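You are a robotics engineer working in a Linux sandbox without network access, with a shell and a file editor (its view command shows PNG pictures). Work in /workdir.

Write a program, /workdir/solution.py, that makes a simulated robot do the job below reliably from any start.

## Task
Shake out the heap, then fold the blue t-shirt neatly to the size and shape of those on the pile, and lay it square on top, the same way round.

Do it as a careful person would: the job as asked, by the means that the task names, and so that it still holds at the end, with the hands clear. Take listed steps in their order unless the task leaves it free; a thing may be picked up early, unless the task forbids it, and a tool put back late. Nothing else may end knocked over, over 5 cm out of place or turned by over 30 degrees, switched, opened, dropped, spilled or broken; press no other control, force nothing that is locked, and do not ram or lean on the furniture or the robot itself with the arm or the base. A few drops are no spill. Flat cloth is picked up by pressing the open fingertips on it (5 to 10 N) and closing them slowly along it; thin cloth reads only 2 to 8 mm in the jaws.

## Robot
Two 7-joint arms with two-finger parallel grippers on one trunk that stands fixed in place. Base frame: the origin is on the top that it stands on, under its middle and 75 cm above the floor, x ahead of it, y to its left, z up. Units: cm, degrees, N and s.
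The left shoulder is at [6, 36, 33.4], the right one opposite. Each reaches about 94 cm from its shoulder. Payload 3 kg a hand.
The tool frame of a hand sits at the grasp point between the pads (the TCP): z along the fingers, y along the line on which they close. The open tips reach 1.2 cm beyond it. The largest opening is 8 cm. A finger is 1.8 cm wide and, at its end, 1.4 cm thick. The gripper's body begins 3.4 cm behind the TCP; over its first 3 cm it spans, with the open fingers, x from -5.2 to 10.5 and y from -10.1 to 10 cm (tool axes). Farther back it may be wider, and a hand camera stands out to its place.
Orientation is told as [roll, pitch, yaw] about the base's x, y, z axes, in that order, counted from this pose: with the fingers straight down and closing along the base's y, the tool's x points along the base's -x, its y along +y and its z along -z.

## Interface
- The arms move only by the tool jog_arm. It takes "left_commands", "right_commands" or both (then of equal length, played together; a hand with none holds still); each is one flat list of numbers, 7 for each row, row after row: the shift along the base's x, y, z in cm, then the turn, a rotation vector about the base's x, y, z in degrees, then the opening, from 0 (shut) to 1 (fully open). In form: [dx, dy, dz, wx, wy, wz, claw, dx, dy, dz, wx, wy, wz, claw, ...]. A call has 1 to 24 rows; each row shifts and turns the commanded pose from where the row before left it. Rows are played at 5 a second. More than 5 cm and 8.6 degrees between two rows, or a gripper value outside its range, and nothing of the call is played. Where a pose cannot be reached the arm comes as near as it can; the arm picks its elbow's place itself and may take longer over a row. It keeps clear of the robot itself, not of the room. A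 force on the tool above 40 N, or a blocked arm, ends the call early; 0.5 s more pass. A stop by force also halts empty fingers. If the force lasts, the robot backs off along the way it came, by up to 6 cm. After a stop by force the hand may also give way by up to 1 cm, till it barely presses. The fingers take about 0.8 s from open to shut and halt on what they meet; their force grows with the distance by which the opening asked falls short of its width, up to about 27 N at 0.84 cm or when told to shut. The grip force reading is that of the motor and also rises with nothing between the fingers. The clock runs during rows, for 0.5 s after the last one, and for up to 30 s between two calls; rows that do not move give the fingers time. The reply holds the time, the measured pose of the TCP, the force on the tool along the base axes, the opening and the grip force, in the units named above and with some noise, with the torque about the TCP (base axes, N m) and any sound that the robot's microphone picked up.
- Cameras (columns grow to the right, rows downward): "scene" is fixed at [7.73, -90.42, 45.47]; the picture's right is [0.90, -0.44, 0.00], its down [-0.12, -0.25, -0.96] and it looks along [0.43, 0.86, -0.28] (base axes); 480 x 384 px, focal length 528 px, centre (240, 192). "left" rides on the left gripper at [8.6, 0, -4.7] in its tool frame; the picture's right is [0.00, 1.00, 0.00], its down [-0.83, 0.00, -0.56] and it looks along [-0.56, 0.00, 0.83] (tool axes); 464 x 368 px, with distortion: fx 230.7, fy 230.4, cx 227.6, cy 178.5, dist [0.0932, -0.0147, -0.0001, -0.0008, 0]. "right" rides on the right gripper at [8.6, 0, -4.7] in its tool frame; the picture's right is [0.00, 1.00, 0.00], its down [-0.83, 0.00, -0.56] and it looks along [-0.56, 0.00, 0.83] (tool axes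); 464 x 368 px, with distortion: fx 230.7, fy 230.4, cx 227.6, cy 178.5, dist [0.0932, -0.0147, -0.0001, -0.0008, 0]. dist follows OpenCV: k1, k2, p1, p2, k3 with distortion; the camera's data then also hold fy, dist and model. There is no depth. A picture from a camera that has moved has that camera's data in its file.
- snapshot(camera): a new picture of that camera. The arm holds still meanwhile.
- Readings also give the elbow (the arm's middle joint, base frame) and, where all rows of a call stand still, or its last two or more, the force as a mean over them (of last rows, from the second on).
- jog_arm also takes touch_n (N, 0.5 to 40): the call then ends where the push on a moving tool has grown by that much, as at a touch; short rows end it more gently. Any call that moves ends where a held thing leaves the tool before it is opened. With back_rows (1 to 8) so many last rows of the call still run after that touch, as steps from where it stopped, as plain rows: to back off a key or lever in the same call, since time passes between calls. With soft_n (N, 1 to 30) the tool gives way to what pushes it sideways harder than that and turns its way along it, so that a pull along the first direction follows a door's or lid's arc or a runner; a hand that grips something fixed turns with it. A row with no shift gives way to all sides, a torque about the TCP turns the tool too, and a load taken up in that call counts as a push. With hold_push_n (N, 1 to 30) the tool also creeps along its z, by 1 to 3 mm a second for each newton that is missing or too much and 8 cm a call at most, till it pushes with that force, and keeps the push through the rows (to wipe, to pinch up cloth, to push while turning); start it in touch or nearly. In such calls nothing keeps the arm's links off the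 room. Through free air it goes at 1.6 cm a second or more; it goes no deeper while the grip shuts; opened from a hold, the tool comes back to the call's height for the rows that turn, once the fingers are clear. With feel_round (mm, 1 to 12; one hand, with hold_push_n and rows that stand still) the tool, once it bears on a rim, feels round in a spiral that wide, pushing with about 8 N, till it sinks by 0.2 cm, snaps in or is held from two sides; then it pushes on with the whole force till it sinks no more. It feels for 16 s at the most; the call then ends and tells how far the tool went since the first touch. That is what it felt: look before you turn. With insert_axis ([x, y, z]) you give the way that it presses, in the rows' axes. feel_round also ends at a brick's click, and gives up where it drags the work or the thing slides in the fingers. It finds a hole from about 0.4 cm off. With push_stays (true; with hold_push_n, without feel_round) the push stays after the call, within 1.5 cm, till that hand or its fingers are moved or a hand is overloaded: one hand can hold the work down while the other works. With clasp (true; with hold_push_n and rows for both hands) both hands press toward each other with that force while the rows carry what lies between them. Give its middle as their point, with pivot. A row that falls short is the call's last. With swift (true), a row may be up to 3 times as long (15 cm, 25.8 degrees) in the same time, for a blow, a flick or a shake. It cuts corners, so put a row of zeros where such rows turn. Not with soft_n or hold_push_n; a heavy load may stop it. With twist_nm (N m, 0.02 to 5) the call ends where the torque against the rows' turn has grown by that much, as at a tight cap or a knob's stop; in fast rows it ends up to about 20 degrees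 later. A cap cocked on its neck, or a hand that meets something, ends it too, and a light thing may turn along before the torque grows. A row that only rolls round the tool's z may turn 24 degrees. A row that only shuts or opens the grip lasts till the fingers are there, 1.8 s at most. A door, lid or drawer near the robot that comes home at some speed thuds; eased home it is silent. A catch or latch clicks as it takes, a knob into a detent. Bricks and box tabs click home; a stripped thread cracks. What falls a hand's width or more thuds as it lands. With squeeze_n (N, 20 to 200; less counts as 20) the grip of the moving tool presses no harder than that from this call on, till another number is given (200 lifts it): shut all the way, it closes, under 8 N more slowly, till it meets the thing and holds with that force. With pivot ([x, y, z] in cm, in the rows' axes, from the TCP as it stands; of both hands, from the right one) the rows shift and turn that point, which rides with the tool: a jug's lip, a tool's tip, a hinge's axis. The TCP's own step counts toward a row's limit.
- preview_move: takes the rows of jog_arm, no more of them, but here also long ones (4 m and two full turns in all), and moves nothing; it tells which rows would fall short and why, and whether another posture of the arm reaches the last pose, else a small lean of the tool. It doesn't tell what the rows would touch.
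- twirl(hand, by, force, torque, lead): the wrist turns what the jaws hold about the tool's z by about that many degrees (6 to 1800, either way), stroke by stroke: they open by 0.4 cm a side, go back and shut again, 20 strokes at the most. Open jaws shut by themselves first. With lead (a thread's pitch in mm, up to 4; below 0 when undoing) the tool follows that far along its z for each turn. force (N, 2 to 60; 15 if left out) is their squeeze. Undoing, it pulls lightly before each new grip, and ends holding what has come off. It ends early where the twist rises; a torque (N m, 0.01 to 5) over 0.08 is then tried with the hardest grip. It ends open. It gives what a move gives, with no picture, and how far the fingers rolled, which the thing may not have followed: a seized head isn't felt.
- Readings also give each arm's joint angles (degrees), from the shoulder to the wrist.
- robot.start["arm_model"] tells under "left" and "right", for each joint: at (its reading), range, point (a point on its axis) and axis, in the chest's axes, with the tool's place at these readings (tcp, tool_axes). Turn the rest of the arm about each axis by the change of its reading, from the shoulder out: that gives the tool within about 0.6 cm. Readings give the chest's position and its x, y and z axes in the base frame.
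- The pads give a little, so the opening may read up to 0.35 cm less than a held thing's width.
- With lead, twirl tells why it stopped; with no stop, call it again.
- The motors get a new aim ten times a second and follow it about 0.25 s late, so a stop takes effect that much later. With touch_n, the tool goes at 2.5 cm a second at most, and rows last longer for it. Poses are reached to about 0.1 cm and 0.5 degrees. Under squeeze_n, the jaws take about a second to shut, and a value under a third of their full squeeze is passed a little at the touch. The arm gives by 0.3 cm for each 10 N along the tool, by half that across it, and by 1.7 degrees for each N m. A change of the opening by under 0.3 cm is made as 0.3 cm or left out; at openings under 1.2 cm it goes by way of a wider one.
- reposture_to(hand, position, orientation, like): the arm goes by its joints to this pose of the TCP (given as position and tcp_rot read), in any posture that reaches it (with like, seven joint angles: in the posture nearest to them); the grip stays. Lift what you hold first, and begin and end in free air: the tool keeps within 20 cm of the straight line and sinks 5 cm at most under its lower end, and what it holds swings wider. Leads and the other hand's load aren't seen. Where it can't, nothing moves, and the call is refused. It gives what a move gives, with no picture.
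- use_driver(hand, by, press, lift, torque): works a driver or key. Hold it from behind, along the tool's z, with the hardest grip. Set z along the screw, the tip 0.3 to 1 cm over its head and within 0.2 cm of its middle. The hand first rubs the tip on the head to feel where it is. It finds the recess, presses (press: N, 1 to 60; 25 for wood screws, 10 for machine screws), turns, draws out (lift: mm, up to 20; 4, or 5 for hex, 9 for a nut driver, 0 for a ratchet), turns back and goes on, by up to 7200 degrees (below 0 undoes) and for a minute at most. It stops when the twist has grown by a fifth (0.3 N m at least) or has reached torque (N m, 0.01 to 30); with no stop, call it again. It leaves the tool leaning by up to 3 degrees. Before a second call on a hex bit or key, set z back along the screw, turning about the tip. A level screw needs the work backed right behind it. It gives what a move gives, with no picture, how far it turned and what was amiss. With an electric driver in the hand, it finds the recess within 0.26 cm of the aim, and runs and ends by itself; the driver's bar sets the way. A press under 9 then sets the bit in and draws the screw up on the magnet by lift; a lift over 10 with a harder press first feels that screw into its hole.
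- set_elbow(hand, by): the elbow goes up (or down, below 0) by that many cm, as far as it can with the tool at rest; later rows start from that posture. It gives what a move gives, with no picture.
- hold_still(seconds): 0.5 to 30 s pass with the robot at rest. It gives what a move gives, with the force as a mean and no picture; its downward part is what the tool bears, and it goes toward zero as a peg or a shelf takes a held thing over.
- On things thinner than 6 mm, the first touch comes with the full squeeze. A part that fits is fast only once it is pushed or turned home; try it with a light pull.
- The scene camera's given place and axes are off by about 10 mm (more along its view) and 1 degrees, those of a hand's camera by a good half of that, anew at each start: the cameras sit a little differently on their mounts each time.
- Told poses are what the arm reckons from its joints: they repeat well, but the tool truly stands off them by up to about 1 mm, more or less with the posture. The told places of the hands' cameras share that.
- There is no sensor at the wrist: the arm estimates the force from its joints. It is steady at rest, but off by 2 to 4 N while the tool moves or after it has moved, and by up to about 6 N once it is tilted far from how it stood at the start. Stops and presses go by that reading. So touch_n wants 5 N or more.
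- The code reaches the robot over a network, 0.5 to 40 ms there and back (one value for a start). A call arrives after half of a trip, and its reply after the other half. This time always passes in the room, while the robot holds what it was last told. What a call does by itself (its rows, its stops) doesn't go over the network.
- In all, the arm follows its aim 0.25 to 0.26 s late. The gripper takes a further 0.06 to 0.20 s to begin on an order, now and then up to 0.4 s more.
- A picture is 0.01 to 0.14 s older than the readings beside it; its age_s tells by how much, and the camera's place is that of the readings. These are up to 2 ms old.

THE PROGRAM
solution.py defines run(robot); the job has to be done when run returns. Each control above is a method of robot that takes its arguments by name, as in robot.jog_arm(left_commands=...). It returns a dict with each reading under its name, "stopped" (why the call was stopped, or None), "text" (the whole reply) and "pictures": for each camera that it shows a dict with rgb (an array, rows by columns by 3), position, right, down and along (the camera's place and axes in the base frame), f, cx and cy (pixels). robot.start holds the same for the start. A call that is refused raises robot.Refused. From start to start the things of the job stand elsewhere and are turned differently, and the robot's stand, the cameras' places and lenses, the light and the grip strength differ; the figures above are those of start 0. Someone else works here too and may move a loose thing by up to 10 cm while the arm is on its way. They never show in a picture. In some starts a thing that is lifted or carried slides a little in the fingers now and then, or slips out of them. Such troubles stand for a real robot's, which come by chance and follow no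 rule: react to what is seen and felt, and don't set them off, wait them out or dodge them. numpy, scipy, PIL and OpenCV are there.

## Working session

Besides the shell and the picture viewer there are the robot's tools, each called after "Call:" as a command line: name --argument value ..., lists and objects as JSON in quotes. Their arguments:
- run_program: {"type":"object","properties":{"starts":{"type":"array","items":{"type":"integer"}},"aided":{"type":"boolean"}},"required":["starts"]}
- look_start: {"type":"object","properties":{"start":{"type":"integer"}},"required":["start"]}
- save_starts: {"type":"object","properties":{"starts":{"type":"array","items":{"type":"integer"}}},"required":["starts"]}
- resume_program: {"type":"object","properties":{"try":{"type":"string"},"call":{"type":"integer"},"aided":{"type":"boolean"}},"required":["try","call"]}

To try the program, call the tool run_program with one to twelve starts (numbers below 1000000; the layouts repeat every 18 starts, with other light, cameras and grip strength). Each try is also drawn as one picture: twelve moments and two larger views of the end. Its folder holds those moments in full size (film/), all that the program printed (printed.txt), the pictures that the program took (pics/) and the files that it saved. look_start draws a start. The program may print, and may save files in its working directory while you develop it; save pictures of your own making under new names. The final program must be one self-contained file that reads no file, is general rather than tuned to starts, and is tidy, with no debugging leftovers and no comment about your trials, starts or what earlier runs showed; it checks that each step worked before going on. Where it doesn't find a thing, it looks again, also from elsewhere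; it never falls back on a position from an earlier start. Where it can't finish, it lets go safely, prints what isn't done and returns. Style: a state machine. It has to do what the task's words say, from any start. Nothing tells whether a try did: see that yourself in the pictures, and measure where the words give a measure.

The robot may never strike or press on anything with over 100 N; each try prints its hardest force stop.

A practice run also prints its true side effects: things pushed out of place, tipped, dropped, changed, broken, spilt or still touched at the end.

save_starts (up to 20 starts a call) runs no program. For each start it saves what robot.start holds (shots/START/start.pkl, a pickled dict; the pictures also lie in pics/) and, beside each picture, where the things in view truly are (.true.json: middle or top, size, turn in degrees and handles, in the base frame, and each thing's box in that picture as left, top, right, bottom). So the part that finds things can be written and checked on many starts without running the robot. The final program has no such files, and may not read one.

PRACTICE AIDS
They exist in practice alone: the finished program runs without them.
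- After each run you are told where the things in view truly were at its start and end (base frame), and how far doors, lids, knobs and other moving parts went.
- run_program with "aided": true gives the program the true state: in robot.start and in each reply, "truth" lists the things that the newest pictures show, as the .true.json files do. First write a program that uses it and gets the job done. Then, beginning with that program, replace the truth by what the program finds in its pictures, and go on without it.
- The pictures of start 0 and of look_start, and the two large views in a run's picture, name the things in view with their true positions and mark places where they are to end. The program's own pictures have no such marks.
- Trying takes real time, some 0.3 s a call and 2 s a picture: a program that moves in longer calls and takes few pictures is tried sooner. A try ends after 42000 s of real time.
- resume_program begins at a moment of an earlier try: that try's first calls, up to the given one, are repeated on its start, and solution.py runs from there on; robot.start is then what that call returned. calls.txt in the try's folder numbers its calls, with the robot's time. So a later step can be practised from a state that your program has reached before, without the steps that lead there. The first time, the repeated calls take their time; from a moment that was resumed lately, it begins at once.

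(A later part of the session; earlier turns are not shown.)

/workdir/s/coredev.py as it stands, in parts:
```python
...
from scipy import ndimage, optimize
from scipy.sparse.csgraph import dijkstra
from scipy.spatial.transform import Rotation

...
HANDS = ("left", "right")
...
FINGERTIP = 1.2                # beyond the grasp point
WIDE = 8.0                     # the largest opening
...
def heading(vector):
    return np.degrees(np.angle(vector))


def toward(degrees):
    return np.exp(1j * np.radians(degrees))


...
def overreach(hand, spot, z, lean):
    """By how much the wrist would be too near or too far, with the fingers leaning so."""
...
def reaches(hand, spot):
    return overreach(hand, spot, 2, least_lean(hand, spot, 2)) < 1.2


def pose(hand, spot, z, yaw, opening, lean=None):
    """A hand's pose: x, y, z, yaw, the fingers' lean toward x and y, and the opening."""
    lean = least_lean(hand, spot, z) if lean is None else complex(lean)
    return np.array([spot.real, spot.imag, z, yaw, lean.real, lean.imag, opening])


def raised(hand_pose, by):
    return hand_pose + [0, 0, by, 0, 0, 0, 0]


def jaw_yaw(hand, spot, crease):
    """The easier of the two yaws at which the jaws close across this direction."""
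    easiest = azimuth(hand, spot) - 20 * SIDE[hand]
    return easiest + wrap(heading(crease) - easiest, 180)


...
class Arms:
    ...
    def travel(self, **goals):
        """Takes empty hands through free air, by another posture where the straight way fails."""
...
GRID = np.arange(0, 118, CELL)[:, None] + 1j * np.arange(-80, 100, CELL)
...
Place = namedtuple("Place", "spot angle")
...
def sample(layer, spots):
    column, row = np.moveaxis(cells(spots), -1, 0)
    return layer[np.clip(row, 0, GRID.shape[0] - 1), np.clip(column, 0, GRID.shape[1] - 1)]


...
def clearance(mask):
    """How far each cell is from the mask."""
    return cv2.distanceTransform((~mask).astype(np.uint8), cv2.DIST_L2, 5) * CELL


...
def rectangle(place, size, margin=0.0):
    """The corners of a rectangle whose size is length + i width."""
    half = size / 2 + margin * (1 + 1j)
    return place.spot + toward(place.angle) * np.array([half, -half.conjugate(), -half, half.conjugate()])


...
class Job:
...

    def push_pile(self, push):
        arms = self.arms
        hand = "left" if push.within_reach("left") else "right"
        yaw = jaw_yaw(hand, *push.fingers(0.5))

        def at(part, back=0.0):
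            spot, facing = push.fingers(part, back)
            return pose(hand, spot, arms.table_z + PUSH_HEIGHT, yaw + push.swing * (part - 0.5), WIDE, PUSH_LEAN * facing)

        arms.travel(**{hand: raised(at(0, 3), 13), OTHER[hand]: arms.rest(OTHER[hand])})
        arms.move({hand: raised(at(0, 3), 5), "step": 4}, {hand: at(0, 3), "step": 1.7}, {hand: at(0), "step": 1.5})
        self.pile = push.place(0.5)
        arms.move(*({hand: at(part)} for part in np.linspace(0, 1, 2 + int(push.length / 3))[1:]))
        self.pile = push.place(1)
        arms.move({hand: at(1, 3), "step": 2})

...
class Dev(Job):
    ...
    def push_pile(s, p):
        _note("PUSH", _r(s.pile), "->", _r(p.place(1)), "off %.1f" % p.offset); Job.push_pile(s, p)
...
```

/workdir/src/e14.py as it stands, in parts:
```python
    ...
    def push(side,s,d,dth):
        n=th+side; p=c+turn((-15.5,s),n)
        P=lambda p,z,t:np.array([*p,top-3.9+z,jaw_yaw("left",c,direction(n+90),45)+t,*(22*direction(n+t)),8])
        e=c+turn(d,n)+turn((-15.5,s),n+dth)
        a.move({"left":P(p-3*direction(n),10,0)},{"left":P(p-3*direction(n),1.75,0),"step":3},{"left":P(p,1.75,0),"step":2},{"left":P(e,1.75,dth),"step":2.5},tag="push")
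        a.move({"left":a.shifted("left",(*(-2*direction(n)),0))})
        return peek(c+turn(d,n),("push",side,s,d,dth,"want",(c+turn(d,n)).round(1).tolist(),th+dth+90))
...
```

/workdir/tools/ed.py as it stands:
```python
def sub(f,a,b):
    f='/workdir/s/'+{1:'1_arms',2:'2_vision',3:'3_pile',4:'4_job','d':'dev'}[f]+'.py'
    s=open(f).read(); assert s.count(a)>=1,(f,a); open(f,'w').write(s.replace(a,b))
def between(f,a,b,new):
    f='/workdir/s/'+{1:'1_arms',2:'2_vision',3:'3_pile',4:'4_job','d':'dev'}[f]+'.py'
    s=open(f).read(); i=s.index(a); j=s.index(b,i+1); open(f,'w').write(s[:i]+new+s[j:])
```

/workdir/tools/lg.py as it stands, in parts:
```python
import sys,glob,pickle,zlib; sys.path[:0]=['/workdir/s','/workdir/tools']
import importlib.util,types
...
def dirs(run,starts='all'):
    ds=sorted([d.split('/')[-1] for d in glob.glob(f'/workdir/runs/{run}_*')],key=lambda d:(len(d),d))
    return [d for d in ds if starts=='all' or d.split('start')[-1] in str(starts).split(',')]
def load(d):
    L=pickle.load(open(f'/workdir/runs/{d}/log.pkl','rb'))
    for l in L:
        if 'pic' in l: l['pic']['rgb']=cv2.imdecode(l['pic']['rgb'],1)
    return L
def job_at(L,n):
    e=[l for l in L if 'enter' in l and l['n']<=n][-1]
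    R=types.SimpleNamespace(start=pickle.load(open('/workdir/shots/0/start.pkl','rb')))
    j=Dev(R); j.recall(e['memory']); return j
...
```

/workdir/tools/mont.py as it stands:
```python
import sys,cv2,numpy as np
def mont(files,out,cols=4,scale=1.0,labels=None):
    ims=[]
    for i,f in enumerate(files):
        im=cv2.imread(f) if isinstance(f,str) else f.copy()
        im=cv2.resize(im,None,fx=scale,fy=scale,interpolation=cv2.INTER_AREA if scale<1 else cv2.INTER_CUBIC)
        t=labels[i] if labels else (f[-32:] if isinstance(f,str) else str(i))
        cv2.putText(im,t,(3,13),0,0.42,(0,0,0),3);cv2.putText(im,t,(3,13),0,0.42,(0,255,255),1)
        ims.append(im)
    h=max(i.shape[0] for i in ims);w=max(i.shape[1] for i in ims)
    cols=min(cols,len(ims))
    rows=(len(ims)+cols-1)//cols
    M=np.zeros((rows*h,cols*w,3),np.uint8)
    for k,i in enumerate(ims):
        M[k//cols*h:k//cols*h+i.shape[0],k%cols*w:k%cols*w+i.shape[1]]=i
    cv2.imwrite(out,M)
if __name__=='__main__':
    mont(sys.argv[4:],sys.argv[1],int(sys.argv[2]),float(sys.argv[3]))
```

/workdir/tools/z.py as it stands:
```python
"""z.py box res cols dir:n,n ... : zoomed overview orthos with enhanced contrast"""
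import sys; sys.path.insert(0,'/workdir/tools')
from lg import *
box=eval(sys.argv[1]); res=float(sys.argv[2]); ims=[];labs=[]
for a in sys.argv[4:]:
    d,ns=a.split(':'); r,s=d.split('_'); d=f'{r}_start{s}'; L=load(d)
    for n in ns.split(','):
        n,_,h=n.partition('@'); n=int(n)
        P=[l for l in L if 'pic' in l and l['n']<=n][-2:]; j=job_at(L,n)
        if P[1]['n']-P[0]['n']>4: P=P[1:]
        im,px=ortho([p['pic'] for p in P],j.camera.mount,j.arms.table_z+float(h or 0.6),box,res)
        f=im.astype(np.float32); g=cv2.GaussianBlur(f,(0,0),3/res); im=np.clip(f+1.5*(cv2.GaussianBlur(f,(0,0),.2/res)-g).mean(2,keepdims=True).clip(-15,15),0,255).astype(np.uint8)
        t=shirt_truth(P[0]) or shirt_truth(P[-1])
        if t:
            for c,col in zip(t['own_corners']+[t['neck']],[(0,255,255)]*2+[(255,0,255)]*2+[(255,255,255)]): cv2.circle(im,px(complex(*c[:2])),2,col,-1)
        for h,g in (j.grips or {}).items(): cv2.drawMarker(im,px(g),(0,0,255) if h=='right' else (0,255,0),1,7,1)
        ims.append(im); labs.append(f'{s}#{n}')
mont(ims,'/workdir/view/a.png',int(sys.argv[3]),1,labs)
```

View /workdir/view/a.png

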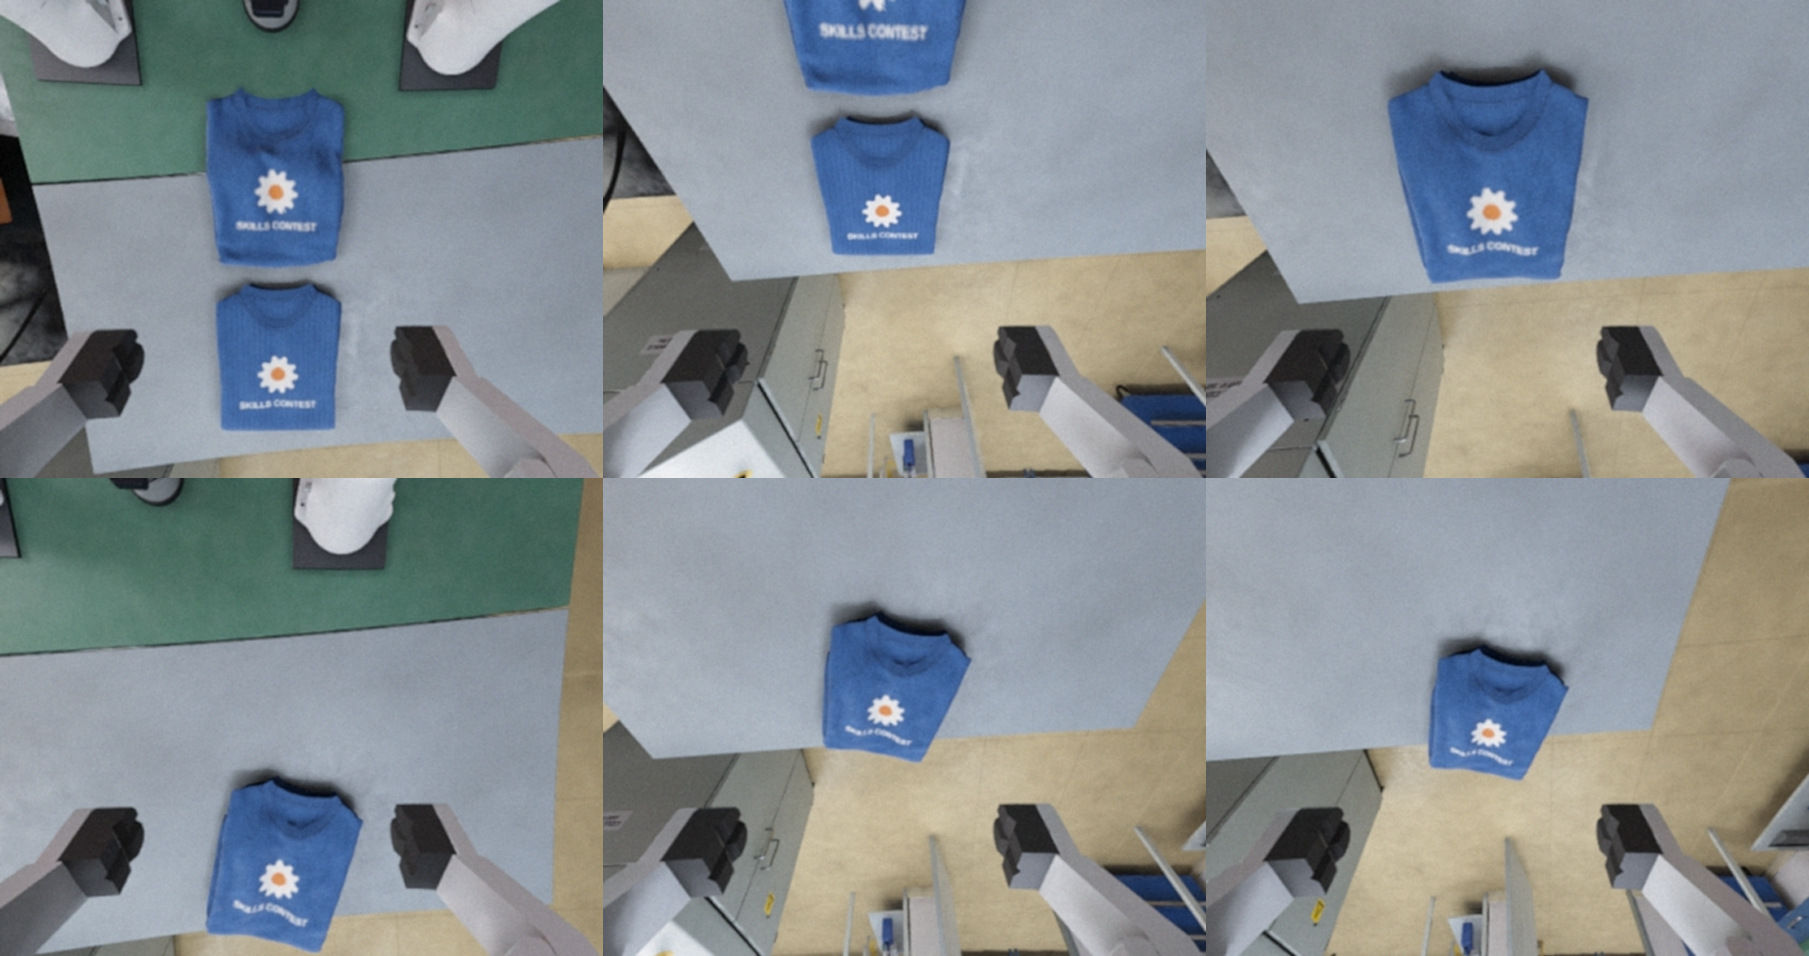

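```bash
cd /workdir; ls tools; cat > s/3_pile.py <<'E'


# -------------------------------------------------------------------------- sliding the pile

PUSH_LEAN = 22.0               # the fingers lean toward the pile, so that they touch only its foot
PUSH_SLANT = 16.0              # and, shut, this far along its side where that is needed to reach it
PUSH_HEIGHT = 1.75
GYRATION = 240.0               # the square of the radius at which the table's friction acts on the pile
FACINGS = np.array([1, 1j, -1, -1j])
STANCES = [(hand, slant) for slant in (0, PUSH_SLANT, -PUSH_SLANT) for hand in HANDS]


class Push:
    """A push with the fingertips on one side of the pile, which moves it along an arc.

    facing is the push's direction in the pile's axes, offset how far from the side's middle it acts.
    Arrays in their place describe many pushes at once.
    """

    def __init__(self, start, size, facing, length, offset):
        self.start, self.size, self.facing, self.length = start, size, facing, length
        sideways = np.imag(facing) != 0
        most = np.where(sideways, 9, 3)
        self.offset = np.clip(offset, -most, most)
        self.swing = -np.degrees(self.offset * length / GYRATION)
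        self.contact = facing * (1j * self.offset - np.where(sideways, size.imag, size.real) / 2 - FINGERTIP)

    @classmethod
    def aimed(cls, start, size, goal):
        """The single push that ends nearest to the goal."""
        way = (goal.spot - start.spot) / toward(start.angle)
        facing = FACINGS[np.round(heading(way) / 90).astype(int) % 4]
        way = way / facing
        length = np.maximum(np.abs(way), 1)
        trust = length ** 2 / (length ** 2 + 1200)
        swing = trust * 2 * heading(way) + (1 - trust) * (goal.angle - start.angle)
        return cls(start, size, facing, length / np.sinc(swing / 360), -GYRATION * np.radians(swing) / length)

    def pick(self, index):
        spot, angle, *rest = (part[index] for part in
                              np.broadcast_arrays(*self.start, self.facing, self.length, self.offset))
        return Push(Place(spot, angle), self.size, *rest)

    def place(self, part=1.0):
        swing = self.swing * part
        chord = self.facing * self.length * part * np.sinc(swing / 360)
        return Place(self.start.spot + chord * toward(self.start.angle + swing / 2), self.start.angle + swing)

    def fingers(self, part, back=0.0):
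        """Where the fingers are after this part of the push, and which way they push."""
        spot, angle = self.place(part)
        return spot + toward(angle) * (self.contact - back * self.facing), toward(angle) * self.facing

    def stances(self):
        """Which of the STANCES reach along the whole push."""
        stations = self.fingers(0, 3), self.fingers(0.5), self.fingers(1)
        return np.array([sum(overreach(hand, spot, PUSH_HEIGHT, complex(PUSH_LEAN, slant) * facing)
                             for spot, facing in stations) == 0 for hand, slant in STANCES])


class Route:
    """Plans the moves that take the pile to a goal, clear of the shirt and on the table."""

    def __init__(self, size, table, shirt, bare):
        self.size, self.bare = size + 0.4 + 0.4j, bare
        self.from_edge = clearance(~table)
        from_shirt = clearance(shirt)
        from_bench = clearance((GRID.real < 50) & (clearance(table) > 2) & (GRID.imag < 66))
        self.free_for_pile = np.minimum(from_shirt, from_bench) > 1.2
        self.free_for_hand = (from_shirt > 12) & (from_bench > 5)

    def fits(self, place):
        axis = toward(place.angle)
        fine = sample(self.from_edge, place.spot) > 10
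        for corner in rectangle(Place(0, 0), self.size):
            fine &= sample(self.free_for_pile, place.spot + axis * corner)
        return fine

    def effort(self, push):
        stances = push.stances()
        fine = stances.any(axis=0)
        for part in (0, 0.33, 0.67, 1):
            fine &= sample(self.free_for_hand, push.fingers(part, 4)[0]) & self.fits(push.place(max(part, 0.15)))
        drift = np.where(stances[:2].any(axis=0), 0.002, 0.03) * push.length ** 2
        return np.where(fine, 10 + 0.15 * push.length + drift + 0.06 * push.offset ** 2, np.inf)

    def fan(self, start):
        facing, length, offset = (part.ravel() for part in
                                  np.meshgrid(FACINGS, np.geomspace(3, 45, 12), np.linspace(-9, 9, 9)))
        return Push(start, self.size, *(part[(facing.imag != 0) | (np.abs(offset) < 5)] for part in (facing, length, offset)))

    def finish(self, places, goal, miss):
        """The cost of ending at these places, or after one more push from them; miss is 1 at the limit."""
        def flaw(place):
            return 25 * miss(place) ** 2 + 80 * (miss(place) > 0.8)

        last = Push.aimed(places, self.size, goal)
        cost = flaw(last.place())
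        promising = cost <= max(100, cost.min())
        cost[promising] += self.effort(last.pick(promising))
        return np.minimum(flaw(places), np.where(promising, cost, np.inf))

    def first_move(self, start, goal, miss):
        """A Push, a Place to drag a bare pile to, or None where nothing would help."""
        fan, direct = self.fan(start), Push.aimed(start, self.size, goal)
        drags = np.append(np.outer([3, 6, 10, 15], toward(np.arange(0, 360, 30))), goal.spot - start.spot)
        dragged = Place(start.spot + drags, np.full(len(drags), start.angle))
        may_drag = self.fits(dragged) & [self.bare and reaches("left", spot) for spot in dragged.spot]
        moves = [direct, *map(fan.pick, range(len(fan.length))), *map(Place, *dragged)]
        spots, angles = (np.hstack(parts) for parts in zip(direct.place(), fan.place(), dragged))
        cost = np.hstack([self.effort(direct), self.effort(fan), np.where(may_drag, 20 + 2 * np.abs(drags), np.inf)])
        first = np.arange(len(moves))
        least, best = 25 * miss(start) ** 2 + 80, None
        for _ in range(6):
            spots, angles, first, cost = (part[cost < least] for part in (spots, angles, first, cost))
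            if not len(cost):
                break
            total = cost + self.finish(Place(spots, angles), goal, miss)
            if total.min() < least:
                least, best = total.min(), moves[first[total.argmin()]]
            order = np.argsort(cost + 0.6 * np.abs(spots - goal.spot))
            _, distinct = np.unique(np.round(spots[order] / 3) + 1000 * np.round(angles[order] / 8), return_index=True)
            beam = order[np.sort(distinct)[:300], None]
            onward = self.fan(Place(spots[beam], angles[beam]))
            spots, angles, first, cost = np.broadcast_arrays(*onward.place(), first[beam], cost[beam] + self.effort(onward))
        return best


def off_by(goal, along, across, turn):
    """A measure of how far places are from the goal, which is 1 at these leeways."""
    def miss(place):
        way = (place.spot - goal.spot) / toward(goal.angle)
        return np.sqrt((way.real / along) ** 2 + (way.imag / across) ** 2 + ((place.angle - goal.angle) / turn) ** 2)
    return miss
E
python3 - <<'P'
import sys; sys.path.insert(0,'tools')
from ed import *
sub(1,"from scipy.sparse.csgraph import dijkstra\n","")
between(4,"    def push_pile","        arms.travel(**{hand: raised(at(0, 3)",'''    def push_pile(self, push):
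        arms = self.arms
        hand, slant = STANCES[push.stances().argmax()]
        yaw = jaw_yaw(hand, *push.fingers(0.5))
        z = arms.table_z + PUSH_HEIGHT + 0.022 * abs(slant)

        def at(part, back=0.0):
            spot, facing = push.fingers(part, back)
            return pose(hand, spot, z, yaw + push.swing * (part - 0.5), 0 if slant else WIDE,
                        complex(PUSH_LEAN, slant) * facing)

''')
P
cat > tools/route.py <<'P'
import sys,time; sys.path.insert(0,'/workdir/tools')
from lg import *
from multiprocessing import Pool
def one(d):
    L=pickle.load(open(f'/workdir/runs/{d}/log.pkl','rb')); j=job_at(L,1000)
    rng=np.random.default_rng(1); out=[]
    for trial in range(3):
        home=Place(j.home.spot+(trial>0)*8*toward(rng.uniform(0,360)),j.home.angle)
        pile=Place(75.5+rng.normal()+1j*rng.normal()*2,rng.normal()*3)
        r=Route(j.size,j.table,np.zeros(GRID.shape,bool),False); miss=off_by(home,2.3,2.3,9); s=''; tm=0
        for k in range(10):
            if miss(pile)<1: break
            t=time.time(); m=r.first_move(pile,home,miss); tm=max(tm,time.time()-t)
            if m is None: break
            h,sl=STANCES[m.stances().argmax()]; p=m.place(); e=rng.normal()*(1.5+(0.25*m.length if sl else 0))
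            pile=Place(p.spot+rng.normal()*.4+1j*rng.normal()*.4+m.facing*toward(p.angle)*1j*np.radians(e)*14,p.angle+e)
            s+=f' {h[0]}{"*" if sl else ""}{"xyXY"[list(FACINGS).index(m.facing)]}{m.length:.0f}/{m.offset:.0f}>({pile.spot.real:.0f},{pile.spot.imag:.0f},{pile.angle:.0f})'
        out.append(f"{d[-8:]} {rr(home,0)} {'OK  ' if miss(pile)<1 else 'FAIL'} {tm:.1f}s{s}")
    return '\n'.join(out)
ds={}
for r in ('026','027','028','029'):
    for d in dirs(r): ds[int(d.split('start')[1])%18]=d
print(sorted(ds))
for o in Pool(4).imap(one,[ds[k] for k in sorted(ds)]): print(o)
P
nproc; python3 tools/route.py
```

```text
ed.py
lg.py
mk.py
mock.py
mont.py
n.sh
o.py
oldhem.py
orth.py
redo.py
seq.py
show.py
t1.py
t2.py
z.py
2
[0, 1, 2, 3, 4, 5, 6, 7, 8, 9, 10, 11, 12, 14, 15, 17]
_start90 [(57.0, 56.0), -5] OK   2.6s lY10/-7>(78,-10,14) r*y22/-2>(70,10,30) r*y13/0>(63,21,30) ry28/4>(56,48,-0) ly8/3>(56,55,-5)
_start90 [(56.0, 64.0), -5] OK   2.6s lY8/-4>(76,-9,14) r*y17/-2>(71,7,22) ry17/0>(65,22,22) l*y6/-2>(64,28,25) ly37/3>(56,63,-2)
_start90 [(64.0, 59.0), -5] OK   2.0s lY13/-4>(76,-16,12) r*y5/-2>(75,-11,15) ry35/0>(66,23,16) ly36/3>(64,59,-8)
_start37 [(54.0, 66.0), 6] OK   2.6s lY10/-7>(78,-10,14) r*y13/-2>(73,3,24) ry28/2>(66,29,9) ly17/-4>(60,45,27) ly22/4>(54,66,6)
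_start37 [(53.0, 74.0), 6] OK   2.5s lY8/-4>(76,-9,14) r*y13/-2>(72,4,20) ry22/0>(65,23,21) ly52/1>(54,74,6)
_start37 [(61.0, 68.0), 6] OK   1.6s lY8/-7>(76,-12,14) ry35/0>(67,23,13) ly46/1>(61,68,2)
_start92 [(60.0, 33.0), 52] OK   2.8s lY10/-7>(78,-10,14) r*y13/-2>(73,3,24) r*y8/-2>(70,10,28) ry17/2>(63,25,19) l*y13/-9>(56,36,47) l*Y5/-4>(59,33,52)
_start92 [(52.0, 34.0), 52] OK   2.7s lY17/-2>(76,-22,3) rY4/-2>(77,-26,5) r*y22/-4>(72,-5,26) ry4/2>(70,-3,25) ry28/0>(59,22,25) ly22/-4>(46,39,47) l*Y6/-2>(51,34,50)
_start92 [(64.0, 40.0), 52] OK   2.8s lY13/-2>(77,-12,7) r*y8/-4>(74,-4,19) ry22/0>(67,17,18) ry13/2>(64,29,11) ly22/-4>(56,49,33) lY12/-7>(65,39,53)
_start39 [(52.0, 53.0), 13] OK   2.2s lY22/-2>(78,-21,9) r*y22/-4>(69,-1,36) ry22/4>(61,18,13) ly37/-0>(52,54,13)
_start39 [(58.0, 59.0), 13] OK   2.1s lY13/-4>(77,-14,13) ry35/0>(67,19,15) ry8/0>(65,27,15) ly33/0>(58,59,12)
_start39 [(54.0, 46.0), 13] OK   2.5s ry8/9>(78,9,-16) lY35/-2>(74,-26,3) ry45/-2>(62,17,27) ly13/4>(57,29,13) ly17/0>(54,46,13)
_start40 [(56.0, 54.0), 25] OK   2.3s lY22/-2>(78,-21,9) r*y5/-4>(76,-16,16) r*y13/-2>(72,-4,23) ry28/2>(65,23,8) ly32/-2>(56,53,23)
_start40 [(56.0, 62.0), 25] OK   2.2s lY8/-4>(76,-9,14) ry28/0>(69,18,14) ry8/2>(68,25,10) ly39/-2>(57,62,26)
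_start40 [(64.0, 56.0), 25] OK   1.7s lY4/-4>(75,-7,5) ry13/-2>(72,6,12) ry22/2>(70,27,0) ly30/-3>(64,56,25)
_start41 [(65.0, 61.0), -2] OK   1.9s lY22/-2>(78,-21,9) r*y8/-2>(76,-13,15) ry22/0>(70,7,15) ry13/2>(67,20,8) ly41/1>(65,61,-2)
_start41 [(64.0, 69.0), -2] OK   1.9s lY8/-4>(76,-9,14) ry28/0>(69,18,14) ry8/2>(68,25,10) ly44/1>(66,69,-1)
_start41 [(73.0, 63.0), -2] OK   1.5s ry13/-2>(74,10,8) ry13/2>(72,23,1) ly40/0>(73,63,-2)
_start96 [(72.0, 31.0), -27] OK   2.1s lY8/-9>(77,-7,15) r*y17/-2>(71,8,27) lY3/-2>(73,5,29) ry26/9>(73,31,-28)
_start96 [(78.0, 37.0), -27] OK   1.1s ry10/-2>(75,9,5) ry13/2>(73,22,-1) ly16/7>(77,37,-28)
_start96 [(80.0, 29.0), -27] OK   0.6s ry8/0>(77,13,-4) ry5/0>(77,17,-3) ly13/8>(80,29,-27)
_start97 [(62.0, 59.0), -3] OK   2.6s lY10/-7>(78,-10,14) r*y17/-2>(72,6,26) ry10/4>(68,15,15) ry10/0>(65,25,15) ly34/2>(62,59,-3)
_start97 [(61.0, 67.0), -3] OK   2.3s r*y17/-2>(71,15,19) r*y10/0>(67,25,18) ly43/2>(62,67,-2)
_start97 [(63.0, 51.0), -3] OK   2.8s r*y8/-2>(77,9,5) ry4/0>(76,13,5) r*y10/0>(75,23,4) l*y10/0>(74,33,5) l*y17/-7>(68,49,35) ly17/4>(62,64,16) lY13/6>(63,52,-2)
_start44 [(68.0, 45.0), -2] OK   1.9s lY10/-7>(78,-10,14) r*y17/-2>(72,6,26) ry17/7>(68,22,-1) ly23/0>(68,45,-1)
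_start44 [(73.0, 51.0), -2] OK   1.7s r*y13/-2>(74,12,6) ry13/2>(72,24,1) ly26/1>(73,51,-3)
_start44 [(76.0, 43.0), -2] OK   1.1s r*y5/-7>(76,9,4) r*y6/-2>(75,15,9) ry13/4>(75,28,-5) ly16/-1>(76,43,-3)
_start81 [(80.0, 26.0), -29] OK   0.7s r*y8/-4>(76,8,8) ry18/9>(79,26,-30)
_start81 [(80.0, 18.0), -29] OK   0.1s ry20/6>(81,18,-29)
_start81 [(73.0, 31.0), -29] OK   1.7s lY8/-7>(76,-8,13) ry22/0>(72,13,8) ry18/8>(75,30,-29)
start100 [(69.0, 48.0), -13] OK   1.9s lY10/-7>(78,-10,14) r*y13/-2>(73,3,24) ry17/4>(69,19,6) ly29/2>(70,48,-10)
start100 [(75.0, 54.0), -13] OK   1.2s ry10/-2>(75,9,5) r*y17/0>(71,25,10) ly17/7>(72,42,-17) ly12/-2>(76,53,-12)
start100 [(71.0, 40.0), -13] OK   2.6s lY5/-9>(77,-4,12) r*y13/-2>(73,9,19) ry13/2>(69,21,12) ly19/6>(70,40,-14)
start101 [(77.0, 23.0), 5] OK   1.1s r*y10/-2>(76,11,5) r*y12/1>(74,23,5) lx3/1>(77,23,5)
start101 [(79.0, 15.0), 5] OK   0.6s ry13/0>(75,14,-0) lx4/-3>(79,15,3)
start101 [(85.0, 22.0), 5] OK   1.2s ry22/0>(73,18,-1) ry4/0>(72,22,2) lx13/-1>(85,23,7)multiprocessing.pool.RemoteTraceback: 
"""
Traceback (most recent call last):
  File "/workdir/tools/route.py", line 8, in one
    home=Place(j.home.spot+(trial>0)*8*toward(rng.uniform(0,360)),j.home.angle)
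               ^^^^^^^^^^^
AttributeError: 'NoneType' object has no attribute 'spot'
"""

The above exception was the direct cause of the following exception:

Traceback (most recent call last):
  File "/workdir/tools/route.py", line 24, in <module>
    for o in Pool(4).imap(one,[ds[k] for k in sorted(ds)]): print(o)
             ~~~~~~~~~~~~^^^^^^^^^^^^^^^^^^^^^^^^^^^^^^^^^
AttributeError: 'NoneType' object has no attribute 'spot'
```

```bash
cd /workdir; python3 - <<'P'
import sys; sys.path.insert(0,'tools')
from ed import *
sub(3,"for spot, facing in stations) == 0 for hand","for spot, facing in stations) < 0.9 for hand")
P
sed -i "s/    rng=np.random.default_rng(1); out=\[\]/    rng=np.random.default_rng(int(d[-2:])); out=[]\n    if not j.home: return d+' nohome'/" tools/route.py; python3 tools/route.py | cut -c1-200; cat runs/026_start48/printed.txt
```

```text
[0, 1, 2, 3, 4, 5, 6, 7, 8, 9, 10, 11, 12, 14, 15, 17]
_start90 [(57.0, 56.0), -5] OK   2.2s lY8/-7>(76,-7,14) r*y13/-2>(71,5,27) r*y17/0>(64,19,28) ry3/2>(63,22,27) ly35/4>(56,56,-4)
_start90 [(62.0, 61.0), -5] OK   2.6s lY13/-4>(78,-12,10) r*y8/-2>(76,-3,12) r*y22/-2>(67,16,32) ry17/7>(62,31,4) ly30/1>(63,61,-6)
_start90 [(62.0, 62.0), -5] OK   2.6s lY13/-4>(77,-15,14) ry35/0>(68,18,16) r*y6/-2>(67,24,14) ly17/0>(63,40,14) ly22/4>(60,62,-2)
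_start37 [(54.0, 66.0), 6] OK   2.1s lY8/-7>(77,-11,16) r*y8/-2>(76,-3,15) ry22/0>(71,19,13) ry13/2>(68,31,6) ly22/-7>(60,51,40) ly17/9>(54,66,4)
_start37 [(47.0, 71.0), 6] OK   2.5s lY8/-7>(77,-9,11) r*y22/-2>(68,10,35) ry10/4>(62,19,24) ly54/1>(48,71,8)
_start37 [(58.0, 60.0), 6] OK   1.9s lY13/-7>(77,-14,17) r*y3/0>(75,-11,22) ry13/2>(70,1,18) ry17/0>(65,18,15) ly42/1>(58,59,3)
_start92 [(60.0, 33.0), 52] OK   2.6s lY13/-4>(75,-16,9) ry22/-2>(70,5,21) ry22/0>(63,25,20) ly17/-4>(54,39,38) lY8/-7>(59,33,50)
_start92 [(53.0, 38.0), 52] OK   2.7s lY22/-2>(76,-19,11) ry22/-2>(70,2,22) ry28/0>(60,28,25) ly12/-9>(52,37,51)
_start92 [(67.0, 31.0), 52] OK   2.5s lY22/-2>(78,-24,4) r*y13/-4>(76,-11,15) ry35/0>(67,23,16) l*y17/-4>(61,39,31) lY10/-8>(68,31,52)
_start39 [(52.0, 53.0), 13] OK   2.0s lY22/-2>(77,-21,7) ry28/-2>(69,5,25) ry17/0>(62,20,25) ly35/2>(53,53,8)
_start39 [(45.0, 50.0), 13] OK   2.7s lY8/-7>(77,-9,12) r*y8/-4>(74,-2,22) ry28/0>(64,23,22) ly17/-2>(57,39,31) lX6/-2>(51,35,36) ly17/6>(45,51,13)
_start39 [(53.0, 45.0), 13] OK   2.9s lY17/-4>(79,-18,16) r*y17/-2>(73,-2,22) r*y10/-4>(68,7,36) ry42/3>(53,46,7)
_start40 [(56.0, 54.0), 25] OK   1.7s lY10/-2>(75,-12,6) ry22/-2>(69,9,20) ry22/2>(64,30,9) ly25/-3>(56,53,24)
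_start40 [(58.0, 46.0), 25] OK   1.9s lY10/-7>(78,-9,19) r*y13/-2>(72,3,26) ry28/2>(64,29,11) ly18/-4>(59,46,25)
_start40 [(52.0, 61.0), 25] OK   1.5s lY10/-4>(75,-11,13) ry35/0>(66,23,14) ly40/-1>(52,59,28)
_start41 [(65.0, 61.0), -2] OK   1.8s lY8/-7>(77,-8,12) ry28/0>(71,18,11) r*y8/-2>(70,27,12) ly35/1>(66,62,0)
_start41 [(72.0, 58.0), -2] OK   1.2s ry13/-2>(74,13,6) r*y13/0>(73,26,8) ly32/1>(72,58,-4)
_start41 [(69.0, 68.0), -2] OK   1.6s r*y10/-4>(76,12,8) ry13/2>(75,24,-1) l*y17/-4>(75,42,8) ly17/-2>(72,58,17) ly10/7>(70,68,1)
_start96 [(72.0, 31.0), -27] OK   1.7s lY22/-2>(78,-23,5) ry28/-2>(71,3,22) ry29/7>(73,31,-27)
_start96 [(64.0, 33.0), -27] OK   2.2s lY8/-7>(76,-6,14) ry28/0>(70,21,12) ry10/2>(69,32,7) ly17/4>(70,48,-12) l*Y17/4>(68,31,-16) ly17/-7>(68,48,12) ly5/2>(68,52,8) lY22/7>(64,32,-27)
_start96 [(80.0, 30.0), -27] OK   0.6s ry10/0>(75,7,6) ry24/6>(80,31,-27)
_start97 [(62.0, 59.0), -3] OK   2.6s lY10/-7>(77,-11,12) r*y10/-2>(76,-2,12) r*y17/-2>(70,14,27) ry13/4>(66,27,10) ly33/1>(63,59,0)
_start97 [(56.0, 65.0), -3] OK   2.6s r*y10/-4>(72,11,19) ry17/2>(68,26,9) l*y10/-9>(65,36,27) ly10/0>(61,44,29) ly21/7>(56,64,-5)
_start97 [(67.0, 53.0), -3] OK   2.0s lY10/-7>(78,-10,11) r*y17/-2>(75,8,12) r*y17/0>(73,25,4) l*y17/-4>(71,41,14) ly22/0>(66,63,13) l*Y10/7>(67,53,-4)
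_start44 [(68.0, 45.0), -2] OK   1.5s r*y10/-4>(73,10,18) ry17/2>(70,27,7) ly18/2>(69,45,1)
_start44 [(75.0, 41.0), -2] OK   1.2s r*y8/-4>(76,9,7) ry17/2>(74,25,-1) ly16/0>(74,42,-2)
_start44 [(76.0, 44.0), -2] OK   1.1s ry17/0>(75,20,-1) ry5/2>(76,25,-4) ly18/-1>(76,44,1)
_start81 [(80.0, 26.0), -29] OK   0.6s ry8/-2>(75,7,8) ry20/8>(79,27,-30)
_start81 [(87.0, 22.0), -29] OK   0.6s lx3/0>(80,1,-5) ry23/5>(86,23,-29)
_start81 [(73.0, 31.0), -29] OK   1.6s lY10/-2>(75,-11,6) ry17/-2>(72,6,15) ry26/7>(75,30,-28)
start100 [(69.0, 48.0), -13] OK   1.7s lY22/-2>(78,-20,11) ry45/0>(68,24,12) ly24/5>(69,47,-15)
start100 [(77.0, 49.0), -13] OK   1.2s ry13/-2>(74,12,5) ry17/2>(75,29,-4) ly21/1>(78,49,-11)
start100 [(77.0, 48.0), -13] OK   1.1s ry22/0>(75,21,-1) ry3/0>(75,24,-0) ly24/2>(77,48,-14)
start101 [(77.0, 23.0), 5] OK   0.6s r*y22/-1>(75,23,10) lx2/3>(77,23,9)
start101 [(77.0, 15.0), 5] OK   0.5s ry16/-1>(76,15,2)
start101 [(70.0, 27.0), 5] OK   0.6s r*y13/-4>(74,13,13) ry15/2>(72,28,2)
026_start48 nohome
_start86 [(64.0, 57.0), 12] OK   1.7s r*y10/-4>(75,12,10) r*y13/0>(73,24,10) l*y4/0>(72,29,10) l*y8/-4>(69,37,19) ly20/2>(63,57,14)
_start86 [(67.0, 49.0), 12] OK   0.8s lY5/-7>(76,-8,5) ry17/-2>(73,9,12) ry17/2>(70,25,5) ly24/-1>(67,49,13)
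_start86 [(60.0, 50.0), 12] OK   0.8s lY8/-7>(77,-8,14) ry28/0>(70,18,16) r*y8/0>(68,26,13) l*y8/-7>(67,35,20) ly35/0>(56,68,18) lY19/1>(61,50,12)
_start51 [(73.0, 41.0), -6] OK   1.1s ry10/-2>(73,10,9) ry22/2>(71,31,-0) ly10/3>(72,42,-7)
_start51 [(73.0, 33.0), -6] OK   0.6s r*y8/-4>(74,5,14) ry29/3>(73,33,-9)
_start51 [(81.0, 44.0), -6] OK   0.5s ry17/4>(77,20,-18) l*y5/-7>(79,25,-13) ly19/-2>(81,44,-4)
026_start53 nohome
Not done: the shirt is not folded and not on the pile (the step 'survey' did not succeed).
EXCEPTION main
    peek()
    ~~~~^^
  File "solution.py", line 1193, in peek
    job.picture(job.pile.spot-18-12j,22,35)
                ^^^^^^^^^^^^^
AttributeError: 'NoneType' object has no attribute 'spot'

t=34 
```

```bash
cd /workdir; python3 tools/redo.py 027,028,029 spread
```

```text
(no output)
```

View /workdir/view/a.png

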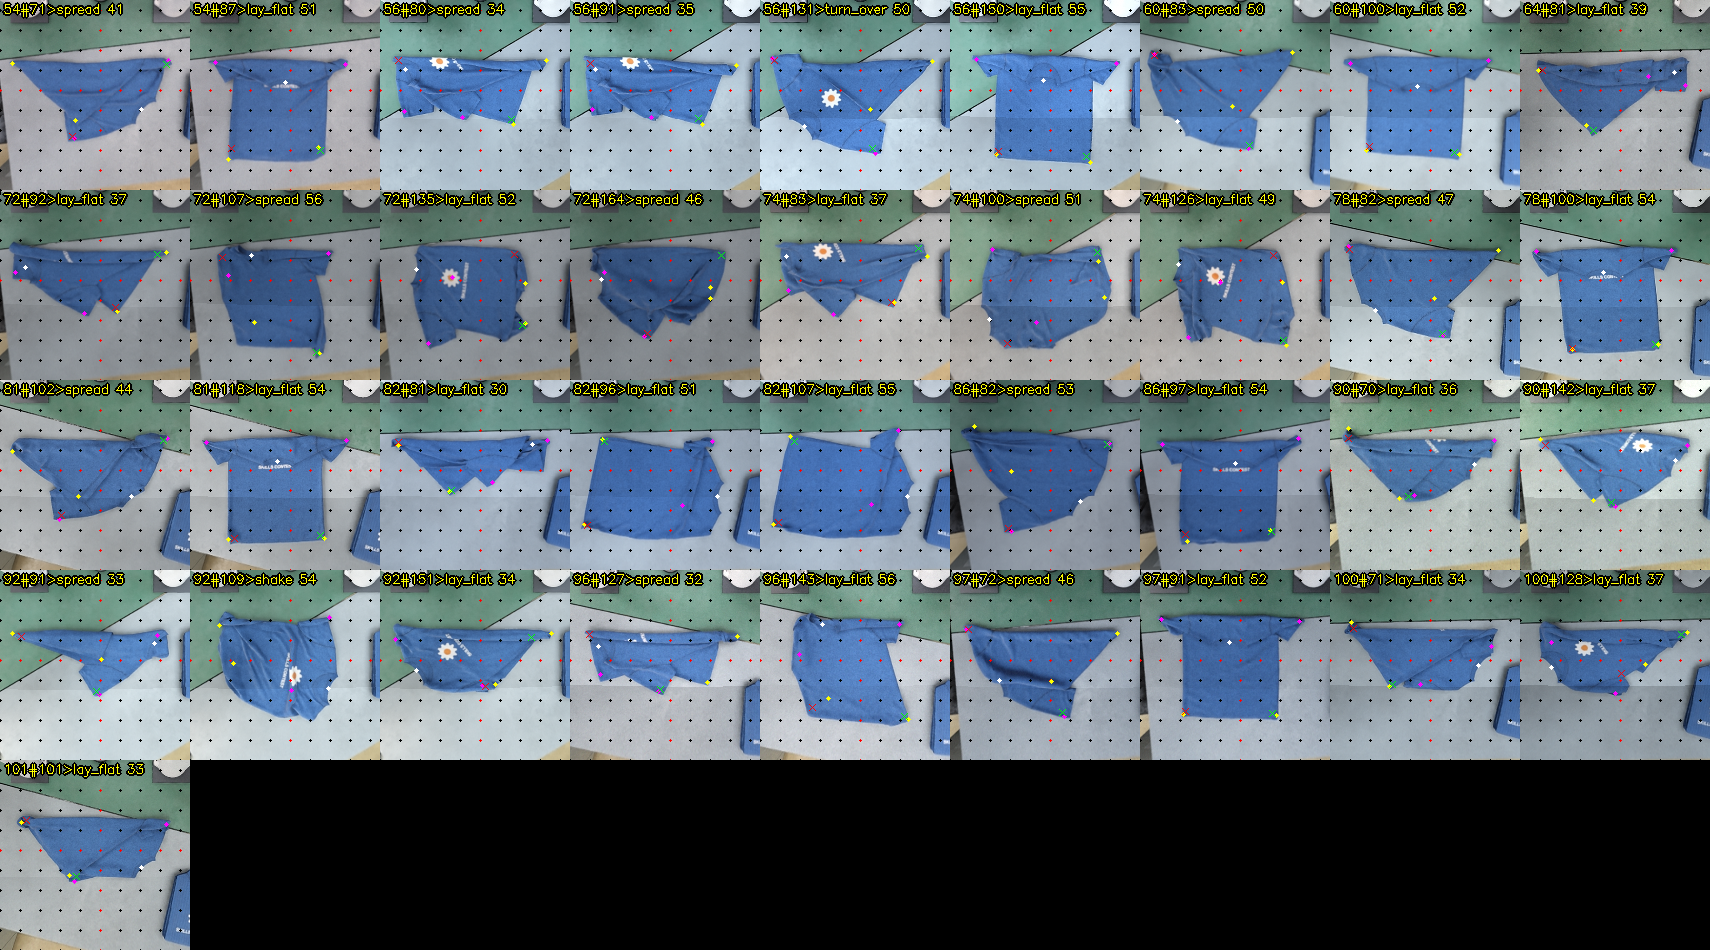

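```bash
cd /workdir; python3 tools/redo.py 027,028,029 lay_flat,turn_over
```

```text
(no output)
```

View /workdir/view/a.png

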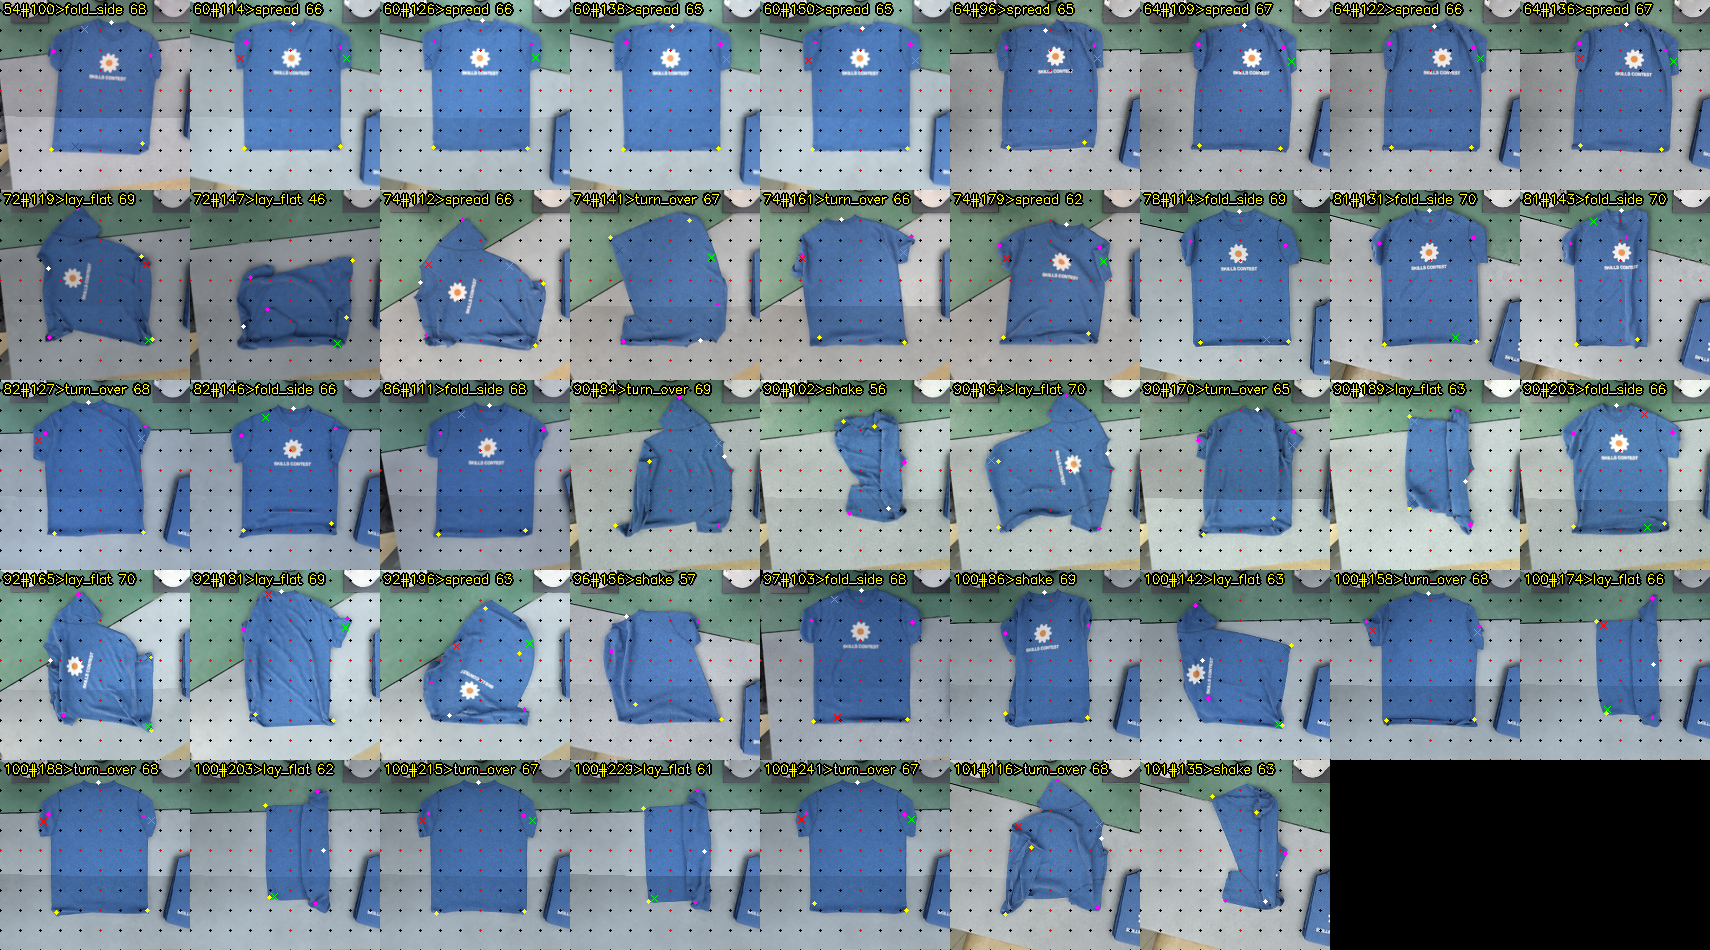

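```bash
cd /workdir; sleep 1; python3 tools/z.py "(25,85,-52,42)" 0.225 4 029_90:70,142 029_92:91,151 029_100:71,128 029_101:101 029_96:127 027_56:80 027_64:81 028_72:92 028_74:85 028_82:81 027_54:71 028_81:102 029_97:72; cp view/a.png view/b.png
```

```text
(no output)
```

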